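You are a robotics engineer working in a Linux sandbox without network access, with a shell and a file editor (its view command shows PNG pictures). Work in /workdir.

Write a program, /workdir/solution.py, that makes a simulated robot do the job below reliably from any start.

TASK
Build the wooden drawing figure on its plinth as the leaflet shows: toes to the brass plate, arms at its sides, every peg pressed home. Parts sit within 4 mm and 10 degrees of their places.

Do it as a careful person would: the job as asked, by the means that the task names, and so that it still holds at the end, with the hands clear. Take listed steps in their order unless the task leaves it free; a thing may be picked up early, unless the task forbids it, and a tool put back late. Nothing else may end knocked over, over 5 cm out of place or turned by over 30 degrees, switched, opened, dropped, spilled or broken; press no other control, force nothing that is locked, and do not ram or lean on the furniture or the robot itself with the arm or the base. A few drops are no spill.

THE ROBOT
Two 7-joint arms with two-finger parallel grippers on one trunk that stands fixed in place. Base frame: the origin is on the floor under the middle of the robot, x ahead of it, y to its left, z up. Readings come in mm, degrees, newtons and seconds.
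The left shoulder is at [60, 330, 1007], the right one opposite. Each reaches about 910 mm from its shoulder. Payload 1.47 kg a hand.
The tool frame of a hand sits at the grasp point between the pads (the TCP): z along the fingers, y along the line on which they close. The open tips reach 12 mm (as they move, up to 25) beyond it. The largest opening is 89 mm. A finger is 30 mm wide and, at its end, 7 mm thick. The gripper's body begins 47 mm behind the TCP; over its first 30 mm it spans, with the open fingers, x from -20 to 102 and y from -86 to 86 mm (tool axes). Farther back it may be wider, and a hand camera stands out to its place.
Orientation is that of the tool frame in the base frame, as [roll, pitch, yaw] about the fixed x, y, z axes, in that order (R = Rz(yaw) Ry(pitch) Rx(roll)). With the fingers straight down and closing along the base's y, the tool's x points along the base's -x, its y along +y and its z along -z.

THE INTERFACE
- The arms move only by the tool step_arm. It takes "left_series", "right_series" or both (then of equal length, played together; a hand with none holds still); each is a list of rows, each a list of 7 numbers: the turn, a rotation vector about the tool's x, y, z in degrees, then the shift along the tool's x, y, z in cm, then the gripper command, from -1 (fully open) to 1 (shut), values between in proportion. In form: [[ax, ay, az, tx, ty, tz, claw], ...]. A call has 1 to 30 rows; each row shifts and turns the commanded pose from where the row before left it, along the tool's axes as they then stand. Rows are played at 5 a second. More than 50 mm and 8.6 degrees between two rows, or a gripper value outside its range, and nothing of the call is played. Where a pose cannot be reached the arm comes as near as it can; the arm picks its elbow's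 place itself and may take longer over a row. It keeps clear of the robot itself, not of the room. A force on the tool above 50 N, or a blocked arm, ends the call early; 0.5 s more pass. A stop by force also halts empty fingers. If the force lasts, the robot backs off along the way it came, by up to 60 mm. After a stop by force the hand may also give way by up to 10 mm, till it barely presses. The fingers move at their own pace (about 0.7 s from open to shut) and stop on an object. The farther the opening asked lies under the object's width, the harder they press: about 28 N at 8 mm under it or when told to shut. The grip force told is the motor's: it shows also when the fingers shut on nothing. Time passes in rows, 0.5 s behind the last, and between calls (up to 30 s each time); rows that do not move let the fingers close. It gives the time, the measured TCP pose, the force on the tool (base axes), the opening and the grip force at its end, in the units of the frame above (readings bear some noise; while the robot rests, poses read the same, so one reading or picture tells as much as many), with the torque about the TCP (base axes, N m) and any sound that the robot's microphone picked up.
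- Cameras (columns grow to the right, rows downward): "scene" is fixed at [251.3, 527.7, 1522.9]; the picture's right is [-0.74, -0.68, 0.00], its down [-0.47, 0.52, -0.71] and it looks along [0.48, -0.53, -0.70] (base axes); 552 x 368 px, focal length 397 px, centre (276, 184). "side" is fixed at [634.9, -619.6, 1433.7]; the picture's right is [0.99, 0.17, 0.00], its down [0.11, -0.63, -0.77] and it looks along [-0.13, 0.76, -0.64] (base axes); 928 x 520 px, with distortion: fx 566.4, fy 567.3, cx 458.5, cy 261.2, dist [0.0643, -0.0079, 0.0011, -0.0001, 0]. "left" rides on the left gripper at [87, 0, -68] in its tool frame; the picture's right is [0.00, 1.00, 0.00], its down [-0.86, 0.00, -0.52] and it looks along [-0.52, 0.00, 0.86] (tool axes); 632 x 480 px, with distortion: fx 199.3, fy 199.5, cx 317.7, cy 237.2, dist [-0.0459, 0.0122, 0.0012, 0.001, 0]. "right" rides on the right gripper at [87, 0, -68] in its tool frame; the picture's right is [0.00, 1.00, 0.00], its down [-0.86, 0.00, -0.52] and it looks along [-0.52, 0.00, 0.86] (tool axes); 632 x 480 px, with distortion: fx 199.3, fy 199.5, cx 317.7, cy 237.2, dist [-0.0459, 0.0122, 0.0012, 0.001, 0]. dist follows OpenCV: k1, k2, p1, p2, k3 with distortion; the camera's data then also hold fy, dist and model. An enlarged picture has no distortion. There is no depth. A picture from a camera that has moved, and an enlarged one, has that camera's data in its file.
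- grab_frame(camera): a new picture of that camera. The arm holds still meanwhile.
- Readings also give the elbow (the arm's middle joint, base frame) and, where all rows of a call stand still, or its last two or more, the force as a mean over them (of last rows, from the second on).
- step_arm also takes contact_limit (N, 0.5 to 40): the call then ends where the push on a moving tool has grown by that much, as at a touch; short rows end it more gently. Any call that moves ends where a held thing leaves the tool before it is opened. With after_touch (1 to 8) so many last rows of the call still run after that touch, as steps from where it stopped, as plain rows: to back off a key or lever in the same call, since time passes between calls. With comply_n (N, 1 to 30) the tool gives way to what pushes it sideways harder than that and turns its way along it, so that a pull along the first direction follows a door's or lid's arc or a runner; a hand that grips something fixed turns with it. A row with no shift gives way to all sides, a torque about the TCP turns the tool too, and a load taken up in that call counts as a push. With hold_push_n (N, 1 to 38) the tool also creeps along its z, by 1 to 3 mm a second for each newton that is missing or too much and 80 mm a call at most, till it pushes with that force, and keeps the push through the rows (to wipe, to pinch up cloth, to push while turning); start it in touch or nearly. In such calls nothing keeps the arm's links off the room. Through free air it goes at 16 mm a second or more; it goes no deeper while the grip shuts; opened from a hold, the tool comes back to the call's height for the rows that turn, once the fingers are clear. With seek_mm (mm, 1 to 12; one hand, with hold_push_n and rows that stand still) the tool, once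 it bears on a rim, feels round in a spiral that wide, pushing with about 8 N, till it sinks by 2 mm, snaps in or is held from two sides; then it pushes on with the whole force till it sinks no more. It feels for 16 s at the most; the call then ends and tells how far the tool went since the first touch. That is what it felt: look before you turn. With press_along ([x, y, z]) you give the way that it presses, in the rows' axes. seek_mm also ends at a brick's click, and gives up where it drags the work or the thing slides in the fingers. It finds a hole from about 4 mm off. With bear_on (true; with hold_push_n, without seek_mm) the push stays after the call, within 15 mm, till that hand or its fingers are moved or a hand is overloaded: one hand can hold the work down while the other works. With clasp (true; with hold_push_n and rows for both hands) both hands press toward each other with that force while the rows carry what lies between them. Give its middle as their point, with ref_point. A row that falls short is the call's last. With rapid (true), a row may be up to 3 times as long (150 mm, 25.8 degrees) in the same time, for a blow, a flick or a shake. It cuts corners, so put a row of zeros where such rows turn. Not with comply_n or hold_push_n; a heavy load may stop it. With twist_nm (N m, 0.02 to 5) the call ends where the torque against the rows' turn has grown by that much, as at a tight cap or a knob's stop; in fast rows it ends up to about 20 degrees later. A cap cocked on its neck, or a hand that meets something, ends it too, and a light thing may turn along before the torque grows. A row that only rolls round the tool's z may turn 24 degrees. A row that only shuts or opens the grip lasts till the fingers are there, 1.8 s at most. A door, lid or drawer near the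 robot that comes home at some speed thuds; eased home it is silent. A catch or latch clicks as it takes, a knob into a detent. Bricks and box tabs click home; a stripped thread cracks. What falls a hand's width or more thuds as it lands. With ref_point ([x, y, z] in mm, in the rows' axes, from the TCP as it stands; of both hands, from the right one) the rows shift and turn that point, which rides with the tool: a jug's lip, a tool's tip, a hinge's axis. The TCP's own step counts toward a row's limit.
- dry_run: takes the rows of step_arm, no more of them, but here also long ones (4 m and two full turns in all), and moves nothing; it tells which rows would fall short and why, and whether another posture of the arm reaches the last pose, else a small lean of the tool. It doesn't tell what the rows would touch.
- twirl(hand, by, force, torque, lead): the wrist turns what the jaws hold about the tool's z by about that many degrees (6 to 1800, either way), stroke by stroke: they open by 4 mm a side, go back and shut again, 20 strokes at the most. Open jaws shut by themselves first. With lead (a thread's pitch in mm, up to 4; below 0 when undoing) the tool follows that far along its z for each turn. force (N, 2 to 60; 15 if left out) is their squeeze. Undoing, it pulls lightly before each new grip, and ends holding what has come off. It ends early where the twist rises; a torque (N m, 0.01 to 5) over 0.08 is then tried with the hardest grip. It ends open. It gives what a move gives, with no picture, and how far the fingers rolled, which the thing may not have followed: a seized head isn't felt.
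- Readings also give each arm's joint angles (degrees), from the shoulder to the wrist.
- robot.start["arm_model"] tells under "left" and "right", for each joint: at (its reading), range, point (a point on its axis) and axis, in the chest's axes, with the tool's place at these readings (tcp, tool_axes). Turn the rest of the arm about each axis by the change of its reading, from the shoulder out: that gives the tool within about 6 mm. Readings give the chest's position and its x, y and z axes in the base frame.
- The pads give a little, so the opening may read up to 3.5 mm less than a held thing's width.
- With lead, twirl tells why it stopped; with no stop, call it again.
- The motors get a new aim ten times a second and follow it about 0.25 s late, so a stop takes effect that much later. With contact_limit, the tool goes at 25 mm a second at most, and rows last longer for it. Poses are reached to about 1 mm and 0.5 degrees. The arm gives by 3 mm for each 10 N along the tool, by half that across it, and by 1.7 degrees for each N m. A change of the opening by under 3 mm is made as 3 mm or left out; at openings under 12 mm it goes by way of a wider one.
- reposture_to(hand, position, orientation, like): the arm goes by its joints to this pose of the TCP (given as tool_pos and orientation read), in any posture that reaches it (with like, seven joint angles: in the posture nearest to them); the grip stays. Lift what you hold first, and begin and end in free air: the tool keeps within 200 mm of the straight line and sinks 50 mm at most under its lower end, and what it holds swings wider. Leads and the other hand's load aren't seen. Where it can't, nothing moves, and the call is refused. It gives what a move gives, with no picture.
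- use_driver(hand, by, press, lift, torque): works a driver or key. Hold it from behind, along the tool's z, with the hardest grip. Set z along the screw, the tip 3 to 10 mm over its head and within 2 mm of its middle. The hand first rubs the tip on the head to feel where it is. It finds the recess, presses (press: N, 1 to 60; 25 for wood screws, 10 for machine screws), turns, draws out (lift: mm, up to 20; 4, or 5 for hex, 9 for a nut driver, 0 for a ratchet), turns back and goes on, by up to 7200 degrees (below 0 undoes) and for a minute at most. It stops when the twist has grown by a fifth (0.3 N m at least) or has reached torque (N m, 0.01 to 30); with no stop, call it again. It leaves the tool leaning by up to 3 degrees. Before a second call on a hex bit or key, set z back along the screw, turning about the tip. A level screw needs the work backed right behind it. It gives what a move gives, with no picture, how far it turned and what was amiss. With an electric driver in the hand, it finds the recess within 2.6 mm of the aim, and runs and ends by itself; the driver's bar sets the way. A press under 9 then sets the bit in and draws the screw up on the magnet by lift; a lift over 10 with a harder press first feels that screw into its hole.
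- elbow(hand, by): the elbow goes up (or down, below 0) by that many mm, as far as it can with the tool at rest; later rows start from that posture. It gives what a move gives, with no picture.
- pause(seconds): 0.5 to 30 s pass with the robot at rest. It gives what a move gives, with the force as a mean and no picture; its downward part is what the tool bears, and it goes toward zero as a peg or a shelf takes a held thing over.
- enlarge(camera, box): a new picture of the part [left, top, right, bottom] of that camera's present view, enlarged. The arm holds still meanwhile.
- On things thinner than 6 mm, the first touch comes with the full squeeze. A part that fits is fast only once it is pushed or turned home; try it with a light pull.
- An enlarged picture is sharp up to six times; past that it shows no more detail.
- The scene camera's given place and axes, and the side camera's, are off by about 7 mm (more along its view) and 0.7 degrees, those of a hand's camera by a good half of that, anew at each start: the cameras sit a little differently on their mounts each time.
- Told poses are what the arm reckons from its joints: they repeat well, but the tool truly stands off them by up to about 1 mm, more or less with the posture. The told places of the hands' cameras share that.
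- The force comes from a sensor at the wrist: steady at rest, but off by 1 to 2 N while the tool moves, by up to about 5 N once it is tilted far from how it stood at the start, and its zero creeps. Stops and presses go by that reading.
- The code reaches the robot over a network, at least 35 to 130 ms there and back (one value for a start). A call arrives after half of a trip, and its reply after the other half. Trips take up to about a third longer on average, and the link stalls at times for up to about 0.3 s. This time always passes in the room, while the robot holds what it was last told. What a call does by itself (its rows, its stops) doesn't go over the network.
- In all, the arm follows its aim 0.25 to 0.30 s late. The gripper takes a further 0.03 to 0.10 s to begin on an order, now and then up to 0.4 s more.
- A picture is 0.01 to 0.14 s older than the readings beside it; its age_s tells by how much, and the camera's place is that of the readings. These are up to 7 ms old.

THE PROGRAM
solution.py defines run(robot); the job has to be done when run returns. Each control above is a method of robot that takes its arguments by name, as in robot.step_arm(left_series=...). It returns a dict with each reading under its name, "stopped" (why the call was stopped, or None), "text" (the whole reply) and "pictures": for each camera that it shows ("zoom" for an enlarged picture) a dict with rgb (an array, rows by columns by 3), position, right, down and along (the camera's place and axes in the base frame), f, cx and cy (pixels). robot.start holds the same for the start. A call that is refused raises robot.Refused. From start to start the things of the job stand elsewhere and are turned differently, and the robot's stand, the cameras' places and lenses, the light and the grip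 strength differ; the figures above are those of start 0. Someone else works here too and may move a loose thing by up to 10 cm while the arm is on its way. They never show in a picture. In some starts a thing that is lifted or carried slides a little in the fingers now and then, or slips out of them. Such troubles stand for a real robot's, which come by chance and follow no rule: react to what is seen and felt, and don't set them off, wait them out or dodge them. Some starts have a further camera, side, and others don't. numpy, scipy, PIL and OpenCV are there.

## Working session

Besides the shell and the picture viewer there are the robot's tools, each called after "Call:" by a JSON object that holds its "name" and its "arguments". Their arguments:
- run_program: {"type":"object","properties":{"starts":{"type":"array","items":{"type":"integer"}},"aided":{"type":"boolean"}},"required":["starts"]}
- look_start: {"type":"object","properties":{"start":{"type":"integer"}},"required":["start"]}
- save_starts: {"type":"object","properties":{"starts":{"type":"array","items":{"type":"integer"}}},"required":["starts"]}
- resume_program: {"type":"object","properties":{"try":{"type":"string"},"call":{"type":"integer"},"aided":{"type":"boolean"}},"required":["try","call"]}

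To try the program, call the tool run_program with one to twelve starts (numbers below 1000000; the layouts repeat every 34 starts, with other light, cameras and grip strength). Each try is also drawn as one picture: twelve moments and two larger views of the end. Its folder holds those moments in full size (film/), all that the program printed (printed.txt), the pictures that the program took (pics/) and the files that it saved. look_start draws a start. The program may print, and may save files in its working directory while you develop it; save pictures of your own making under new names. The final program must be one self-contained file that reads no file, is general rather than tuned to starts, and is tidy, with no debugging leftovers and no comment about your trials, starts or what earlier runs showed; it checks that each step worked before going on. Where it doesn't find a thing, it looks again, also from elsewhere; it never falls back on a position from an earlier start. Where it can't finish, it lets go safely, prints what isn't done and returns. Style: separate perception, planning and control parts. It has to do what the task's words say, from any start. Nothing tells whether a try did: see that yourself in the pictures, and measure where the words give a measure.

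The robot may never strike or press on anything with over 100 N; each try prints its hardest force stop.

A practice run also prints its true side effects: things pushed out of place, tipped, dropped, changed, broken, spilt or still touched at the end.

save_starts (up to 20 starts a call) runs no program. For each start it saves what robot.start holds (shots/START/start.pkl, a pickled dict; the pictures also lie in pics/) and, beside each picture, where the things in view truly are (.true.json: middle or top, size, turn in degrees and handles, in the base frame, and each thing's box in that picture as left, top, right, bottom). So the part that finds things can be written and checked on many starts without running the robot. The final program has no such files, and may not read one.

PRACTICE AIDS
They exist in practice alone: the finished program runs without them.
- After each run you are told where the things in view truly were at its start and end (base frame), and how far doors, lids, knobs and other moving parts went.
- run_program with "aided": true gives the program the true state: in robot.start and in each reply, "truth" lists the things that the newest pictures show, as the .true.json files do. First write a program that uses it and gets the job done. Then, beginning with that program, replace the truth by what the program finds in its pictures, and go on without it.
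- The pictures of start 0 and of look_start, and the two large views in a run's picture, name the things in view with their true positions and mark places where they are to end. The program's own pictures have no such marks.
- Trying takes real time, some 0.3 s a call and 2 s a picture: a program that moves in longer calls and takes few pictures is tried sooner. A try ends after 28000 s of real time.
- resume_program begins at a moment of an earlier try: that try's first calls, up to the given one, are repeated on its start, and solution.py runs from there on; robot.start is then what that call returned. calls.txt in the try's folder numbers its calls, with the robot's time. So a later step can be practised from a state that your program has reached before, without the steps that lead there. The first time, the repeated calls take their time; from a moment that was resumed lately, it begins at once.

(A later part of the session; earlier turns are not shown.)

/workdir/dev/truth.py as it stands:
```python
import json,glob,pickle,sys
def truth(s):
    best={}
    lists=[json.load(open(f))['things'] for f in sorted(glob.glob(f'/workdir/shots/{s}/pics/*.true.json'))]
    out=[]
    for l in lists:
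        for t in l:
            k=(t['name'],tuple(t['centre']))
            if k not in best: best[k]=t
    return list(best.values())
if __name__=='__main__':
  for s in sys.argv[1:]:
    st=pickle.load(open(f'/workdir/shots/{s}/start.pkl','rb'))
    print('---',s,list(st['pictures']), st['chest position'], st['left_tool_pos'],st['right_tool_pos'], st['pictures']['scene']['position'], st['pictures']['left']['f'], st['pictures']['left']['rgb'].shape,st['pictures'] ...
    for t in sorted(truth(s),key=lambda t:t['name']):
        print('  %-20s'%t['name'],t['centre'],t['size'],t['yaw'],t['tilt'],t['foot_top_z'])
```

```bash
cd /workdir; cat > dev/summ.py <<'E'
import sys,pickle
sys.path.insert(0,'/workdir/dev')
from truth import truth
for s in range(34):
    st=pickle.load(open(f'/workdir/shots/{s}/start.pkl','rb'))
    T=truth(s)
    print('---',s,'side' in st['pictures'], len(T), st['pictures']['scene']['position'], end=' ')
    for t in T:
        if t['name'] in('figure plinth','trunk board','leg board'): print(t['name'][:6],t['centre'][:2],t['yaw'],end=' ')
    print()
    for t in sorted(T,key=lambda t:t['name']):
        if t['name'] in('figure plinth','trunk board','leg board'): continue
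        if t['tilt']!=0 or t['foot_top_z'][0] not in (749,767,757) : print('       %-20s'%t['name'],t['centre'],t['yaw'],t['tilt'],t['foot_top_z'])
E
python3 dev/summ.py
```

```text
--- 0 True 15 [ 251.3  527.7 1522.9] figure [665.0, 15.0] -86.0 trunk  [629.0, -179.0] -90.0 
       waist ball           [601.0, -33.0, 751.0] 106.0 53 [727.0, 776.0]
       wooden foot          [553.0, 82.0, 749.0] 21.0 94 [737.0, 760.0]
       wooden shin          [518.0, 261.0, 749.0] 146.0 85 [733.0, 764.0]
       wooden thigh         [679.0, 283.0, 752.0] 53.0 85 [732.0, 771.0]
--- 1 True 14 [ 347.2 -874.8 1560.7] figure [621.0, -47.0] 27.0 
       waist ball           [544.0, -89.0, 751.0] -89.0 54 [729.0, 773.0]
       wooden chest piece   [701.0, -332.0, 765.0] 41.0 109 [736.0, 794.0]
       wooden shin          [539.0, 251.0, 749.0] 175.0 85 [732.0, 766.0]
       wooden shin          [600.0, 230.0, 749.0] 55.0 85 [733.0, 764.0]
       wooden thigh         [692.0, 242.0, 752.0] -120.0 85 [732.0, 771.0]
--- 2 True 16 [1040.6  374.8 1464.9] figure [589.0, -20.0] -103.0 trunk  [568.0, -211.0] -89.0 leg bo [565.0, 180.0] -90.0 
       wooden chest piece   [692.0, -300.0, 754.0] -35.0 82 [730.0, 778.0]
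       wooden foot          [480.0, 89.0, 749.0] -8.0 94 [737.0, 760.0]
       wooden shin          [611.0, 289.0, 749.0] 81.0 85 [733.0, 764.0]
       wooden thigh         [525.0, 281.0, 752.0] 57.0 85 [732.0, 771.0]
--- 3 True 16 [ 800.   592.8 1588.3] figure [603.0, 95.0] 86.0 leg bo [615.0, 280.0] -90.0 trunk  [603.0, -93.0] -74.0 
       wooden foot          [697.0, 381.0, 749.0] 40.0 94 [737.0, 760.0]
       wooden shin          [510.0, 358.0, 749.0] 166.0 85 [733.0, 764.0]
       wooden shin          [520.0, 194.0, 749.0] -155.0 85 [733.0, 764.0]
--- 4 True 16 [ 530.1 -596.4 1612.7] figure [595.0, -59.0] -102.0 leg bo [562.0, 135.0] -89.0 trunk  [566.0, -252.0] -87.0 
       waist ball           [453.0, -202.0, 755.0] -136.0 111 [733.0, 777.0]
       wooden chest piece   [657.0, -366.0, 754.0] 115.0 82 [730.0, 778.0]
       wooden foot          [458.0, 213.0, 749.0] 126.0 94 [737.0, 760.0]
       wooden shin          [459.0, 70.0, 749.0] -167.0 85 [733.0, 764.0]
       wooden thigh         [620.0, 239.0, 752.0] 81.0 85 [732.0, 771.0]
--- 5 True 15 [ 487.9  640.2 1638.2] figure [647.0, 89.0] -95.0 leg bo [615.0, 280.0] -90.0 
       waist ball           [523.0, 9.0, 755.0] 62.0 111 [733.0, 777.0]
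       wooden chest piece   [646.0, -159.0, 771.0] -86.0 82 [747.0, 795.0]
       wooden foot          [554.0, 167.0, 749.0] -115.0 94 [737.0, 760.0]
       wooden foot          [599.0, 376.0, 750.0] 109.0 124 [729.0, 771.0]
       wooden neck          [522.0, -76.0, 747.0] -90.0 97 [739.0, 756.0]
       wooden shin          [514.0, 341.0, 749.0] 157.0 85 [733.0, 764.0]
--- 6 True 15 [ 725.1 -725.2 1681.9] figure [692.0, 76.0] -92.0 leg bo [665.0, 280.0] -90.0 
       wooden chest piece   [696.0, -214.0, 756.0] 98.0 81 [725.0, 787.0]
       wooden foot          [577.0, 193.0, 749.0] -18.0 94 [737.0, 760.0]
       wooden shin          [565.0, 350.0, 749.0] 152.0 85 [733.0, 764.0]
       wooden shin          [731.0, 386.0, 749.0] 156.0 85 [736.0, 762.0]
       wooden thigh         [615.0, 386.0, 752.0] 95.0 85 [732.0, 771.0]
--- 7 True 16 [ 584.3 -643.4 1366. ] figure [610.0, 45.0] -86.0 trunk  [544.0, -152.0] -82.0 leg bo [565.0, 230.0] -90.0 
       wooden foot          [516.0, 124.0, 749.0] -139.0 94 [737.0, 760.0]
       wooden thigh         [573.0, 328.0, 752.0] -63.0 85 [734.0, 770.0]
--- 8 True 14 [ 240.4  504.5 1466.6] figure [710.0, -125.0] -88.0 
       wooden foot          [674.0, 200.0, 749.0] -10.0 94 [737.0, 760.0]
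       wooden shin          [588.0, -31.0, 749.0] -107.0 85 [733.0, 764.0]
       wooden thigh         [631.0, 193.0, 752.0] 58.0 85 [730.0, 773.0]
--- 9 True 14 [ 232.7  605.3 1500.7] figure [674.0, -11.0] 16.0 
       waist ball           [532.0, -139.0, 754.0] 30.0 180 [740.0, 768.0]
       wooden chest piece   [669.0, -298.0, 765.0] 176.0 46 [731.0, 799.0]
       wooden neck          [570.0, -291.0, 747.0] 82.0 97 [739.0, 756.0]
       wooden shin          [764.0, 274.0, 749.0] -149.0 85 [733.0, 764.0]
       wooden shin          [562.0, 284.0, 749.0] 158.0 85 [733.0, 764.0]
       wooden thigh         [691.0, 296.0, 752.0] 52.0 85 [732.0, 771.0]
--- 10 True 16 [ 242.5  651.8 1409. ] figure [646.0, -21.0] -122.0 leg bo [615.0, 180.0] -90.0 trunk  [615.0, -200.0] -90.0 
       wooden chest piece   [650.0, -307.0, 756.0] -83.0 82 [727.0, 785.0]
       wooden shin          [515.0, 262.0, 749.0] 130.0 85 [733.0, 764.0]
       wooden shin          [531.0, 82.0, 749.0] -142.0 85 [733.0, 764.0]
--- 11 True 15 [ 365.2  723.3 1465.1] figure [713.0, 33.0] -87.0 trunk  [648.0, -149.0] -93.0 
       waist ball           [574.0, -46.0, 751.0] 129.0 54 [727.0, 775.0]
       wooden chest piece   [637.0, -253.0, 764.0] -5.0 108 [737.0, 791.0]
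       wooden foot          [657.0, 341.0, 749.0] 73.0 94 [737.0, 760.0]
       wooden foot          [532.0, 308.0, 749.0] 140.0 94 [737.0, 760.0]
       wooden neck          [552.0, -100.0, 747.0] -115.0 97 [739.0, 756.0]
       wooden shin          [706.0, 356.0, 749.0] 87.0 85 [732.0, 766.0]
       wooden shin          [609.0, 130.0, 749.0] -84.0 85 [733.0, 764.0]
--- 12 True 14 [ 314.3  679.5 1446.7] figure [693.0, 40.0] -159.0 
       wooden chest piece   [802.0, -264.0, 755.0] -105.0 82 [728.0, 782.0]
       wooden foot          [634.0, 346.0, 749.0] 52.0 94 [737.0, 760.0]
       wooden foot          [604.0, 206.0, 749.0] -42.0 94 [737.0, 760.0]
       wooden neck          [615.0, -166.0, 747.0] -99.0 92 [738.0, 757.0]
       wooden shin          [634.0, 136.0, 749.0] -64.0 85 [733.0, 764.0]
       wooden thigh         [594.0, 294.0, 752.0] 164.0 85 [732.0, 772.0]
--- 13 True 15 [ 680.4 -555.4 1607.7] figure [650.0, -65.0] 152.0 trunk  [665.0, -250.0] -90.0 
       wooden chest piece   [676.0, -305.0, 771.0] 60.0 82 [747.0, 795.0]
       wooden foot          [646.0, 245.0, 749.0] -42.0 94 [737.0, 760.0]
       wooden foot          [712.0, 235.0, 749.0] 59.0 94 [737.0, 760.0]
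       wooden neck          [618.0, -351.0, 747.0] 177.0 92 [738.0, 757.0]
       wooden shin          [579.0, 226.0, 749.0] -130.0 85 [736.0, 762.0]
--- 14 True 16 [ 946.  -302.4 1606.9] figure [609.0, -38.0] -165.0 leg bo [607.0, 183.0] -94.0 
       figure leaflet       [832.0, 180.0, 873.0] -90.0 0 [740.0, 1005.0]
--- 15 True 14 [ 233.3 -710.8 1352.3] figure [679.0, 13.0] 1.0 
       wooden chest piece   [728.0, -305.0, 754.0] 89.0 82 [730.0, 778.0]
       wooden foot          [563.0, 238.0, 749.0] -50.0 94 [737.0, 760.0]
       wooden thigh         [558.0, 108.0, 752.0] 161.0 85 [730.0, 773.0]
--- 16 True 15 [ 349.9  555.8 1666.5] figure [695.0, 46.0] -2.0 leg bo [665.0, 230.0] -90.0 
       wooden chest piece   [699.0, -234.0, 771.0] -132.0 82 [747.0, 795.0]
       wooden foot          [570.0, 204.0, 749.0] -75.0 94 [737.0, 760.0]
       wooden thigh         [556.0, 310.0, 752.0] 168.0 85 [732.0, 771.0]
--- 17 True 16 [ 407.1  651.2 1488. ] figure [638.0, 59.0] 102.0 trunk  [660.0, -164.0] -88.0 leg bo [661.0, 239.0] -89.0 
       wooden chest piece   [708.0, -281.0, 754.0] -86.0 82 [730.0, 778.0]
       wooden foot          [554.0, 218.0, 749.0] 92.0 94 [737.0, 760.0]
       wooden neck          [553.0, -199.0, 747.0] 155.0 92 [738.0, 757.0]
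       wooden shin          [684.0, 341.0, 749.0] 61.0 85 [733.0, 764.0]
--- 18 True 16 [  76.7  907.8 1638.2] figure [542.0, -13.0] -122.0 leg bo [568.0, 188.0] -95.0 trunk  [564.0, -204.0] -95.0 
       wooden foot          [551.0, 300.0, 749.0] 22.0 94 [737.0, 760.0]
       wooden foot          [474.0, 107.0, 749.0] -30.0 94 [737.0, 760.0]
       wooden neck          [469.0, -177.0, 747.0] 111.0 92 [738.0, 757.0]
       wooden shin          [463.0, 214.0, 749.0] -165.0 85 [733.0, 764.0]
       wooden shin          [430.0, 138.0, 749.0] -107.0 85 [732.0, 766.0]
--- 19 True 16 [ 303.9 -742.3 1408.8] figure [713.0, -86.0] -93.0 leg bo [665.0, 130.0] -90.0 trunk  [665.0, -250.0] -90.0 
       waist ball           [551.0, -144.0, 755.0] -179.0 112 [733.0, 777.0]
       wooden chest piece   [711.0, -348.0, 766.0] -19.0 114 [737.0, 795.0]
       wooden neck          [562.0, -219.0, 747.0] 96.0 92 [738.0, 757.0]
       wooden shin          [580.0, 230.0, 749.0] 101.0 85 [733.0, 764.0]
       wooden shin          [661.0, 246.0, 749.0] 87.0 85 [732.0, 766.0]
       wooden thigh         [615.0, 23.0, 752.0] -75.0 85 [732.0, 771.0]
--- 20 True 15 [ 237.8  716.  1675.1] figure [663.0, -69.0] -100.0 trunk  [674.0, -247.0] -92.0 
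       wooden chest piece   [693.0, -345.0, 766.0] 7.0 116 [737.0, 796.0]
       wooden foot          [749.0, 242.0, 749.0] -46.0 94 [737.0, 760.0]
       wooden thigh         [768.0, 159.0, 752.0] -48.0 85 [735.0, 769.0]
       wooden thigh         [667.0, 239.0, 752.0] 93.0 85 [732.0, 771.0]
--- 21 True 16 [ 353.4  752.9 1422.4] figure [635.0, 66.0] -174.0 trunk  [618.0, -107.0] -87.0 leg bo [615.0, 280.0] -90.0 
       wooden chest piece   [634.0, -174.0, 771.0] -133.0 82 [747.0, 795.0]
       wooden foot          [691.0, 375.0, 749.0] -170.0 94 [737.0, 760.0]
--- 22 True 16 [ 235.7 -706.7 1413.7] figure [656.0, -81.0] -87.0 leg bo [615.0, 130.0] -90.0 trunk  [617.0, -251.0] -88.0 
       wooden chest piece   [653.0, -358.0, 754.0] -78.0 82 [730.0, 778.0]
       wooden foot          [612.0, 241.0, 749.0] 22.0 94 [737.0, 760.0]
       wooden foot          [502.0, 116.0, 749.0] 136.0 94 [737.0, 760.0]
       wooden shin          [531.0, 35.0, 749.0] 48.0 85 [733.0, 764.0]
--- 23 True 15 [ 207.9 -596.1 1764.9] figure [704.0, -13.0] -88.0 leg bo [665.0, 180.0] -90.0 
       waist ball           [534.0, -106.0, 754.0] -65.0 180 [740.0, 768.0]
       wooden chest piece   [682.0, -311.0, 754.0] 84.0 82 [733.0, 775.0]
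       wooden foot          [576.0, 276.0, 750.0] 111.0 124 [729.0, 771.0]
       wooden shin          [591.0, 80.0, 749.0] 101.0 85 [733.0, 764.0]
       wooden thigh         [733.0, 285.0, 752.0] 98.0 85 [732.0, 771.0]
--- 24 True 16 [ 704.5 -487.2 1569.8] figure [551.0, 86.0] -11.0 leg bo [565.0, 280.0] -90.0 trunk  [571.0, -109.0] -86.0 
       waist ball           [461.0, -100.0, 754.0] -37.0 107 [734.0, 775.0]
       wooden chest piece   [620.0, -227.0, 754.0] 110.0 82 [730.0, 778.0]
       wooden foot          [518.0, 412.0, 749.0] 85.0 94 [737.0, 760.0]
       wooden neck          [533.0, -17.0, 747.0] -91.0 92 [738.0, 757.0]
       wooden shin          [645.0, 381.0, 749.0] 69.0 85 [733.0, 764.0]
--- 25 True 16 [ 305.6  583.2 1451.2] figure [609.0, -108.0] -152.0 trunk  [605.0, -305.0] -78.0 leg bo [618.0, 79.0] -90.0 
       wooden foot          [662.0, 176.0, 749.0] -165.0 94 [737.0, 760.0]
       wooden thigh         [728.0, 114.0, 752.0] 6.0 85 [730.0, 773.0]
       wooden thigh         [478.0, 72.0, 752.0] 60.0 85 [735.0, 769.0]
--- 26 True 16 [ 386.2  496.2 1582.9] figure [705.0, -63.0] -97.0 trunk  [651.0, -251.0] -89.0 leg bo [665.0, 130.0] -90.0 
       waist ball           [564.0, -75.0, 751.0] -6.0 53 [727.0, 775.0]
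       wooden chest piece   [699.0, -348.0, 764.0] -60.0 98 [731.0, 798.0]
       wooden foot          [567.0, 123.0, 749.0] 150.0 94 [737.0, 760.0]
       wooden shin          [716.0, 235.0, 749.0] 98.0 85 [733.0, 764.0]
       wooden thigh         [773.0, 153.0, 752.0] 3.0 85 [732.0, 771.0]
--- 27 True 16 [ 319.1  736.8 1395.1] figure [660.0, 23.0] -83.0 trunk  [615.0, -150.0] -90.0 leg bo [615.0, 210.0] -90.0 
       wooden chest piece   [658.0, -260.0, 754.0] -80.0 82 [730.0, 778.0]
       wooden foot          [628.0, 327.0, 749.0] 18.0 94 [737.0, 760.0]
       wooden neck          [522.0, -152.0, 751.0] -110.0 180 [740.0, 763.0]
--- 28 True 16 [1130.6   71.4 1526.2] figure [543.0, 47.0] 161.0 trunk  [577.0, -146.0] -91.0 leg bo [565.0, 230.0] -90.0 
       waist ball           [481.0, -95.0, 755.0] 164.0 111 [733.0, 777.0]
       wooden chest piece   [621.0, -251.0, 763.0] -162.0 55 [730.0, 795.0]
       wooden foot          [597.0, 330.0, 749.0] -146.0 94 [737.0, 760.0]
       wooden foot          [463.0, 171.0, 749.0] 152.0 94 [737.0, 760.0]
       wooden thigh         [677.0, 281.0, 767.0] 78.0 45 [730.0, 805.0]
--- 29 True 16 [ 140.5  665.5 1355.8] figure [605.0, -6.0] -88.0 trunk  [544.0, -196.0] -87.0 leg bo [565.0, 180.0] -90.0 
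       wooden foot          [489.0, 80.0, 750.0] -100.0 121 [730.0, 770.0]
       wooden thigh         [560.0, 280.0, 752.0] 66.0 85 [732.0, 771.0]
--- 30 True 16 [ 752.4 -407.3 1627.7] figure [599.0, 56.0] -89.0 trunk  [573.0, -145.0] -90.0 leg bo [565.0, 230.0] -90.0 
       wooden chest piece   [616.0, -254.0, 754.0] 82.0 82 [730.0, 778.0]
       wooden foot          [499.0, 340.0, 749.0] -33.0 94 [737.0, 760.0]
       wooden neck          [468.0, -134.0, 747.0] -90.0 97 [739.0, 756.0]
       wooden thigh         [668.0, 258.0, 752.0] -21.0 85 [732.0, 772.0]
--- 31 True 16 [ 467.9 -723.1 1923.4] figure [707.0, -84.0] -87.0 leg bo [665.0, 130.0] -90.0 
       figure leaflet       [882.0, 120.0, 873.0] -89.0 0 [740.0, 1005.0]
       wooden foot          [558.0, 86.0, 749.0] 124.0 94 [737.0, 760.0]
       wooden foot          [619.0, 227.0, 750.0] 118.0 121 [730.0, 770.0]
       wooden neck          [561.0, -261.0, 747.0] 170.0 92 [738.0, 757.0]
       wooden shin          [662.0, 212.0, 766.0] -19.0 85 [750.0, 781.0]
       wooden thigh         [550.0, 152.0, 752.0] 164.0 85 [730.0, 773.0]
--- 32 True 16 [ 276.7 -646.  1371.9] figure [617.0, 2.0] 9.0 leg bo [615.0, 180.0] -90.0 trunk  [615.0, -202.0] -87.0 
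       waist ball           [514.0, -137.0, 751.0] -162.0 54 [729.0, 773.0]
       wooden chest piece   [731.0, -271.0, 761.0] -77.0 62 [730.0, 792.0]
       wooden shin          [513.0, 268.0, 749.0] 145.0 85 [733.0, 764.0]
--- 33 True 16 [-128.8 1202.1 1761.3] figure [659.0, 34.0] -86.0 trunk  [627.0, -152.0] -86.0 leg bo [605.0, 231.0] -93.0 
       waist ball           [590.0, -56.0, 752.0] 48.0 73 [732.0, 773.0]
       wooden chest piece   [663.0, -251.0, 765.0] 10.0 111 [737.0, 793.0]
       wooden foot          [510.0, 306.0, 749.0] -74.0 94 [737.0, 760.0]
       wooden shin          [517.0, 136.0, 749.0] -143.0 85 [733.0, 764.0]
```

```bash
cd /workdir; cat > solution.py <<'E'
from PIL import Image
def run(robot):
    print([m for m in dir(robot) if not m.startswith('_')])
    print(robot.start.keys())
    def z(cam,box,name):
        r=robot.enlarge(camera=cam,box=box)
        p=r['pictures']['zoom']
        print(name,{k:(v.shape if k=='rgb' else v) for k,v in p.items()})
        Image.fromarray(p['rgb']).save(name+'.png')
        return r
    r=z('scene',[80,80,300,290],'leaf')
    print(r['text'])
    z('scene',[300,110,400,210],'trunk')
    z('scene',[190,210,330,340],'legs')
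    z('left',[215,285,400,425],'leaf_l')
    z('side',[430,290,600,520],'side_trunk')
    z('side',[450,210,600,330],'side_legs')
E
```

```text
(no output)
```

Call:
{"name": "run_program", "arguments": {"starts": [0], "aided": true}}

```text
start 0: the program ran to its end; ended at 2 s after 6 calls; force stops 0; side effects: none; picture: runs/003_start0/film.png
truly, at the start (base frame, mm): figure plinth middle [665.0, 15.0, 749.0], turned -86.0 degrees; wooden pelvis middle [628.0, -139.0, 770.0], turned -90.0 degrees; wooden arm middle [694.0, -149.0, 840.0], turned 90.0 degrees; wooden arm middle [695.0, -208.0, 840.0], turned -90.0 degrees; wooden foot middle [556.0, 220.0, 764.0], turned -90.0 degrees; wooden shin middle [518.0, 261.0, 749.0], turned 146.0 degrees; wooden thigh middle [670.0, 220.0, 786.0], turned -90.0 degrees; wooden foot middle [553.0, 82.0, 749.0], turned 21.0 degrees; wooden shin middle [670.0, 140.0, 785.0], turned -90.0 degrees; wooden thigh middle [679.0, 283.0, 752.0], turned 53.0 degrees; waist ball middle [601.0, -33.0, 751.0], turned 106.0 degrees; wooden chest piece middle [629.0, -224.0, 784.0], turned -90.0 degrees; wooden neck middle [571.0, -179.0, 760.0], turned -90.0 degrees; wooden head middle [571.0, -234.0, 771.0], turned -90.0 degrees; trunk board middle [629.0, -179.0, 821.0], turned -90.0 degrees
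truly, at the end (base frame, mm): figure plinth middle [665.0, 15.0, 749.0], turned -86.0 degrees; wooden pelvis middle [628.0, -139.0, 770.0], turned -90.0 degrees; wooden arm middle [694.0, -149.0, 840.0], turned 90.0 degrees; wooden arm middle [695.0, -208.0, 840.0], turned -90.0 degrees; wooden foot middle [556.0, 220.0, 764.0], turned -90.0 degrees; wooden shin middle [518.0, 261.0, 749.0], turned 146.0 degrees; wooden thigh middle [670.0, 220.0, 786.0], turned -90.0 degrees; wooden foot middle [553.0, 82.0, 749.0], turned 21.0 degrees; wooden shin middle [670.0, 140.0, 785.0], turned -90.0 degrees; wooden thigh middle [679.0, 283.0, 752.0], turned 53.0 degrees; waist ball middle [601.0, -33.0, 751.0], turned 106.0 degrees; wooden chest piece middle [629.0, -224.0, 784.0], turned -90.0 degrees; wooden neck middle [571.0, -179.0, 760.0], turned -90.0 degrees; wooden head middle [571.0, -234.0, 771.0], turned -90.0 degrees; trunk board middle [629.0, -179.0, 821.0], turned -90.0 degrees
['Refused', 'start']
dict_keys(['stopped', 'text', 'time', 'left_tool_pos', 'left_orientation', 'left_ft_force', 'left_moment', 'left_opening', 'left_gripper_force', 'left_joint angles', 'left_elbow', 'right_tool_pos', 'right_orientation', 'right_ft_force', 'right_moment', 'right_opening', 'right_gripper_force', 'right_joint angles', 'right_elbow', 'chest position', 'chest axes', 'truth', 'pictures', 'arm_model'])
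leaf {'position': array([ 251.3,  527.7, 1522.9]), 'right': array([-0.7374, -0.6755,  0.    ]), 'down': array([-0.4743,  0.5178, -0.712 ]), 'along': array([ 0.4809, -0.525 , -0.7022]), 'f': 696.3, 'cx': 426.7, 'cy': 182.2, 'age_s': 0.136, 'rgb': (368, 552, 3)}
1.75 times; it has an f, cx and cy of its own
trunk {'position': array([ 251.3,  527.7, 1522.9]), 'right': array([-0.7374, -0.6755,  0.    ]), 'down': array([-0.4743,  0.5178, -0.712 ]), 'along': array([ 0.4809, -0.525 , -0.7022]), 'f': 1462.2, 'cx': 3.7, 'cy': 272.3, 'age_s': 0.107, 'rgb': (368, 552, 3)}
legs {'position': array([ 251.3,  527.7, 1522.9]), 'right': array([-0.7374, -0.6755,  0.    ]), 'down': array([-0.4743,  0.5178, -0.712 ]), 'along': array([ 0.4809, -0.525 , -0.7022]), 'f': 1124.8, 'cx': 321.3, 'cy': -73.6, 'age_s': 0.115, 'rgb': (368, 552, 3)}
leaf_l {'position': array([ 262. ,  179.2, 1192.5]), 'right': array([-6.0e-04,  1.0e+00,  1.4e-03]), 'down': array([ 8.556e-01, -3.000e-04,  5.175e-01]), 'along': array([ 0.5175,  0.0015, -0.8556]), 'f': 650.8, 'cx': 351.9, 'cy': -156.3, 'age_s': 0.125, 'rgb': (479, 632, 3)}
side_trunk {'position': array([ 634.9, -619.6, 1433.7]), 'right': array([0.986 , 0.1667, 0.    ]), 'down': array([ 0.1069, -0.6323, -0.7673]), 'along': array([-0.1279,  0.7566, -0.6413]), 'f': 1298.6, 'cx': 335.0, 'cy': -65.7, 'age_s': 0.132, 'rgb': (518, 928, 3)}
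side_legs {'position': array([ 634.9, -619.6, 1433.7]), 'right': array([0.986 , 0.1667, 0.    ]), 'down': array([ 0.1069, -0.6323, -0.7673]), 'along': array([-0.1279,  0.7566, -0.6413]), 'f': 2452.9, 'cx': 177.1, 'cy': 221.3, 'age_s': 0.133, 'rgb': (518, 928, 3)}
```

```bash
cd /workdir; ls -R runs/003_start0; cat runs/003_start0/calls.txt
```

```text
runs/003_start0:
calls.txt
film
film.png
leaf.png
leaf_l.png
legs.png
pics
printed.txt
side_legs.png
side_trunk.png
solution.py
trunk.png

runs/003_start0/film:
00_0s.png
01_0s.png
02_0s.png
03_0s.png
04_0s.png
05_0s.png
06_2s.png
07_2s.png
08_2s.png
09_2s.png
10_2s.png
11_2s.png

runs/003_start0/pics:
000_left.json
000_left.png
000_right.json
000_right.png
000_scene.json
000_scene.png
000_side.json
000_side.png
001_zoom.json
001_zoom.png
002_zoom.json
002_zoom.png
003_zoom.json
003_zoom.png
004_zoom.json
004_zoom.png
005_zoom.json
005_zoom.png
006_zoom.json
006_zoom.png
1 0.1 s enlarge
2 0.4 s enlarge
3 0.6 s enlarge
4 0.9 s enlarge
5 1.2 s enlarge
6 1.8 s enlarge
```

View /workdir/runs/003_start0/film.png

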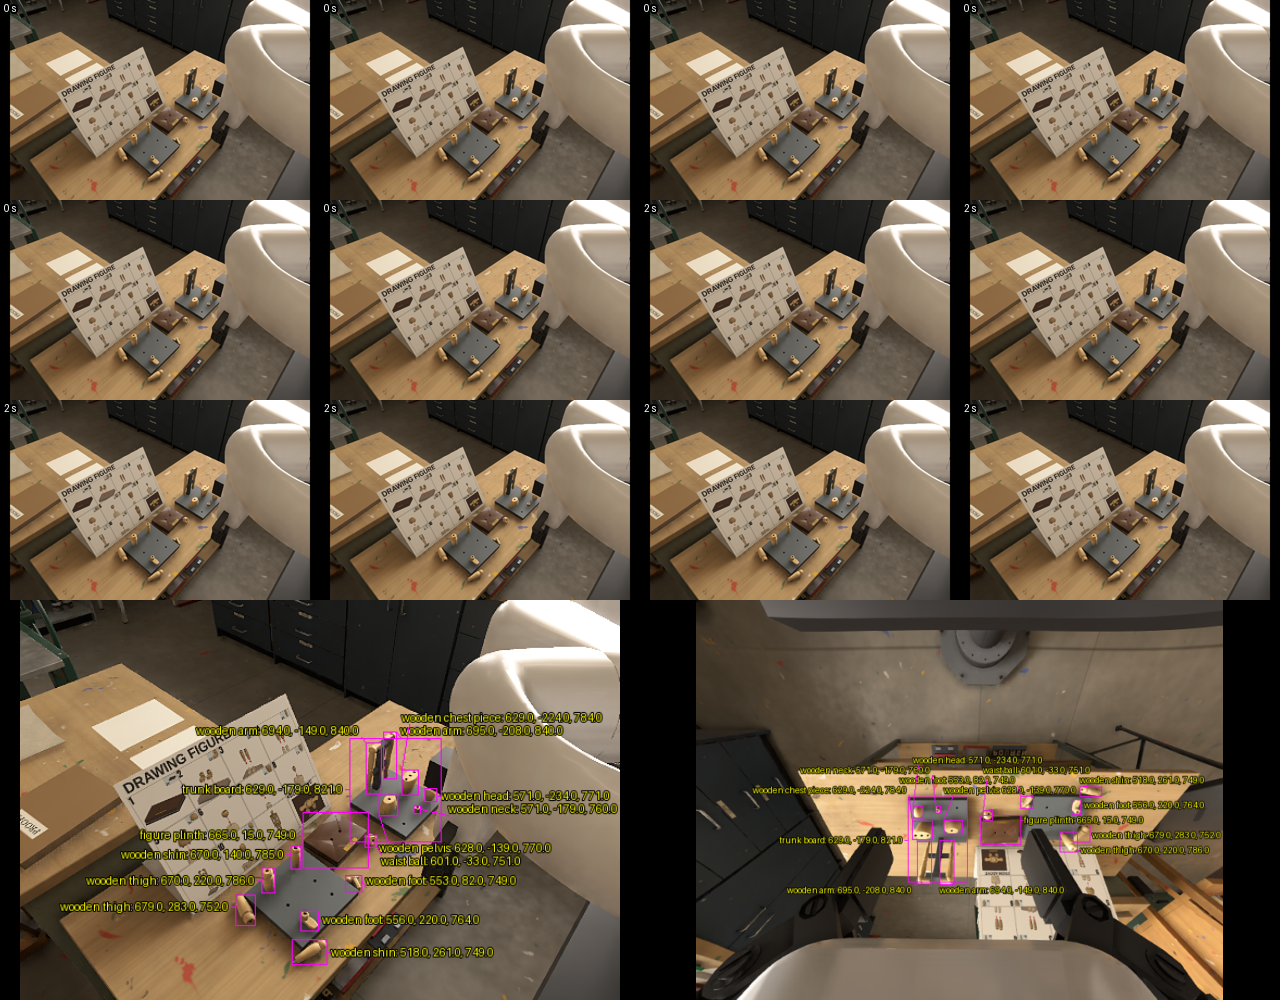

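View /workdir/runs/003_start0/leaf.png

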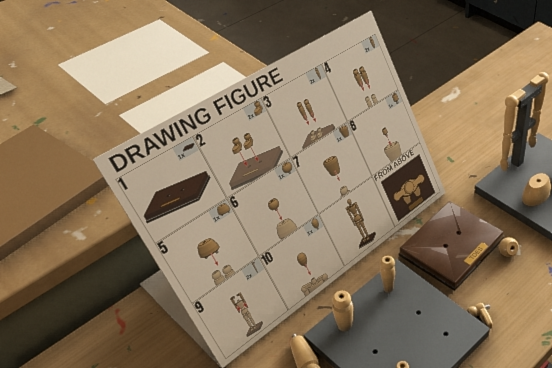

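View /workdir/runs/003_start0/leaf_l.png

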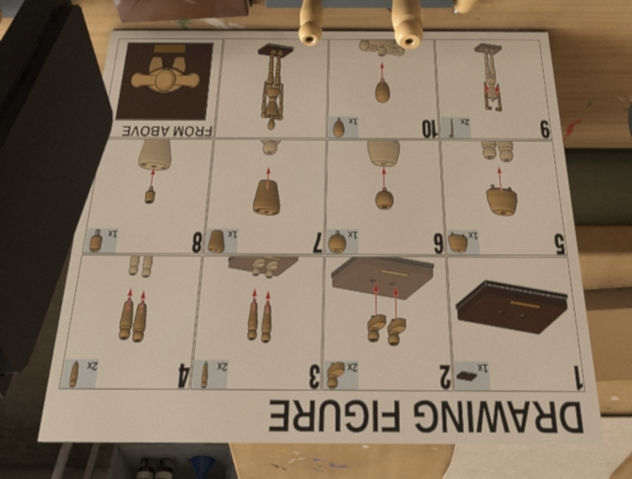

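View /workdir/runs/003_start0/side_trunk.png

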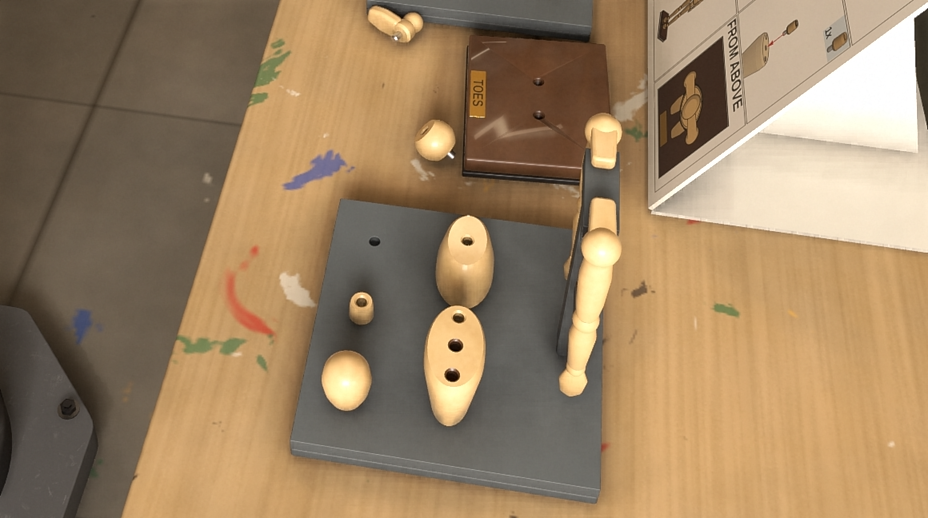

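View /workdir/runs/003_start0/side_legs.png

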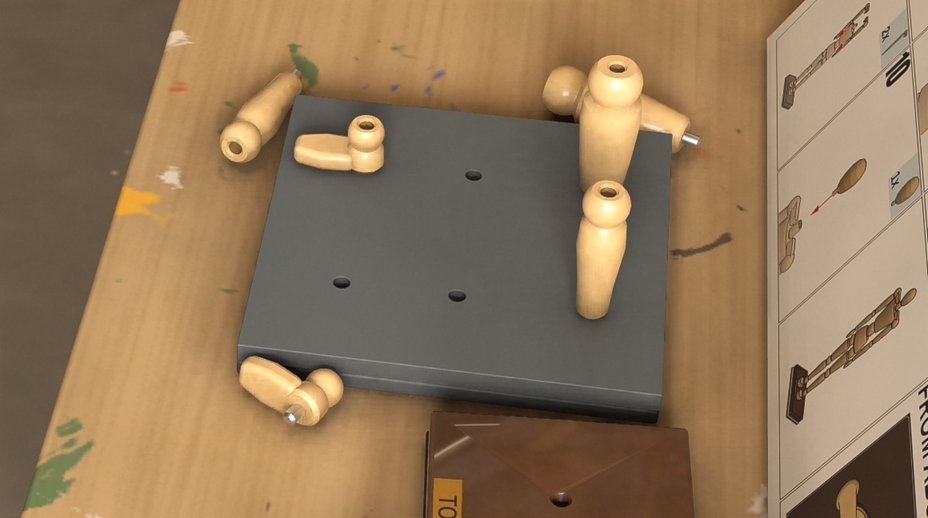

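View /workdir/runs/003_start0/trunk.png

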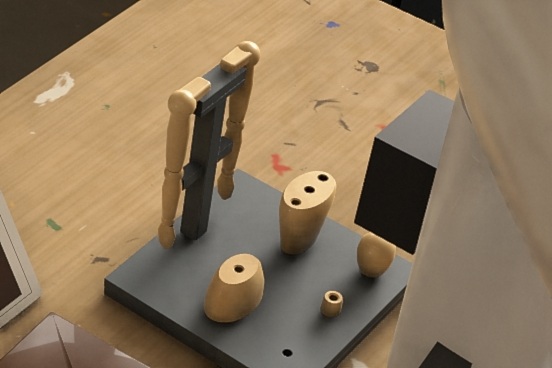

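```bash
cd /workdir; cat > dev/mont.py <<'E'
import sys,pickle,numpy as np,cv2
from PIL import Image
def mont(ims,cols,out,w=None):
    if w: ims=[cv2.resize(i,(w,int(i.shape[0]*w/i.shape[1])),interpolation=cv2.INTER_AREA if w<i.shape[1] else cv2.INTER_CUBIC) for i in ims]
    H=max(i.shape[0] for i in ims);W=max(i.shape[1] for i in ims)
    rows=(len(ims)+cols-1)//cols
    M=np.zeros((rows*H,cols*W,3),np.uint8)
    for k,i in enumerate(ims):
        M[k//cols*H:k//cols*H+i.shape[0],k%cols*W:k%cols*W+i.shape[1]]=i
    Image.fromarray(M).save(out)
if __name__=='__main__':
    ims=[]
    for s in range(34):
        st=pickle.load(open(f'/workdir/shots/{s}/start.pkl','rb'))
        i=st['pictures']['scene']['rgb'].copy()
        cv2.putText(i,str(s),(5,30),0,1,(255,0,0),2)
        ims.append(i)
    mont(ims[:16],4,'/workdir/pics/m0.png',440)
    mont(ims[16:],4,'/workdir/pics/m1.png',440)
E
python3 dev/mont.py
```

```text
(no output)
```

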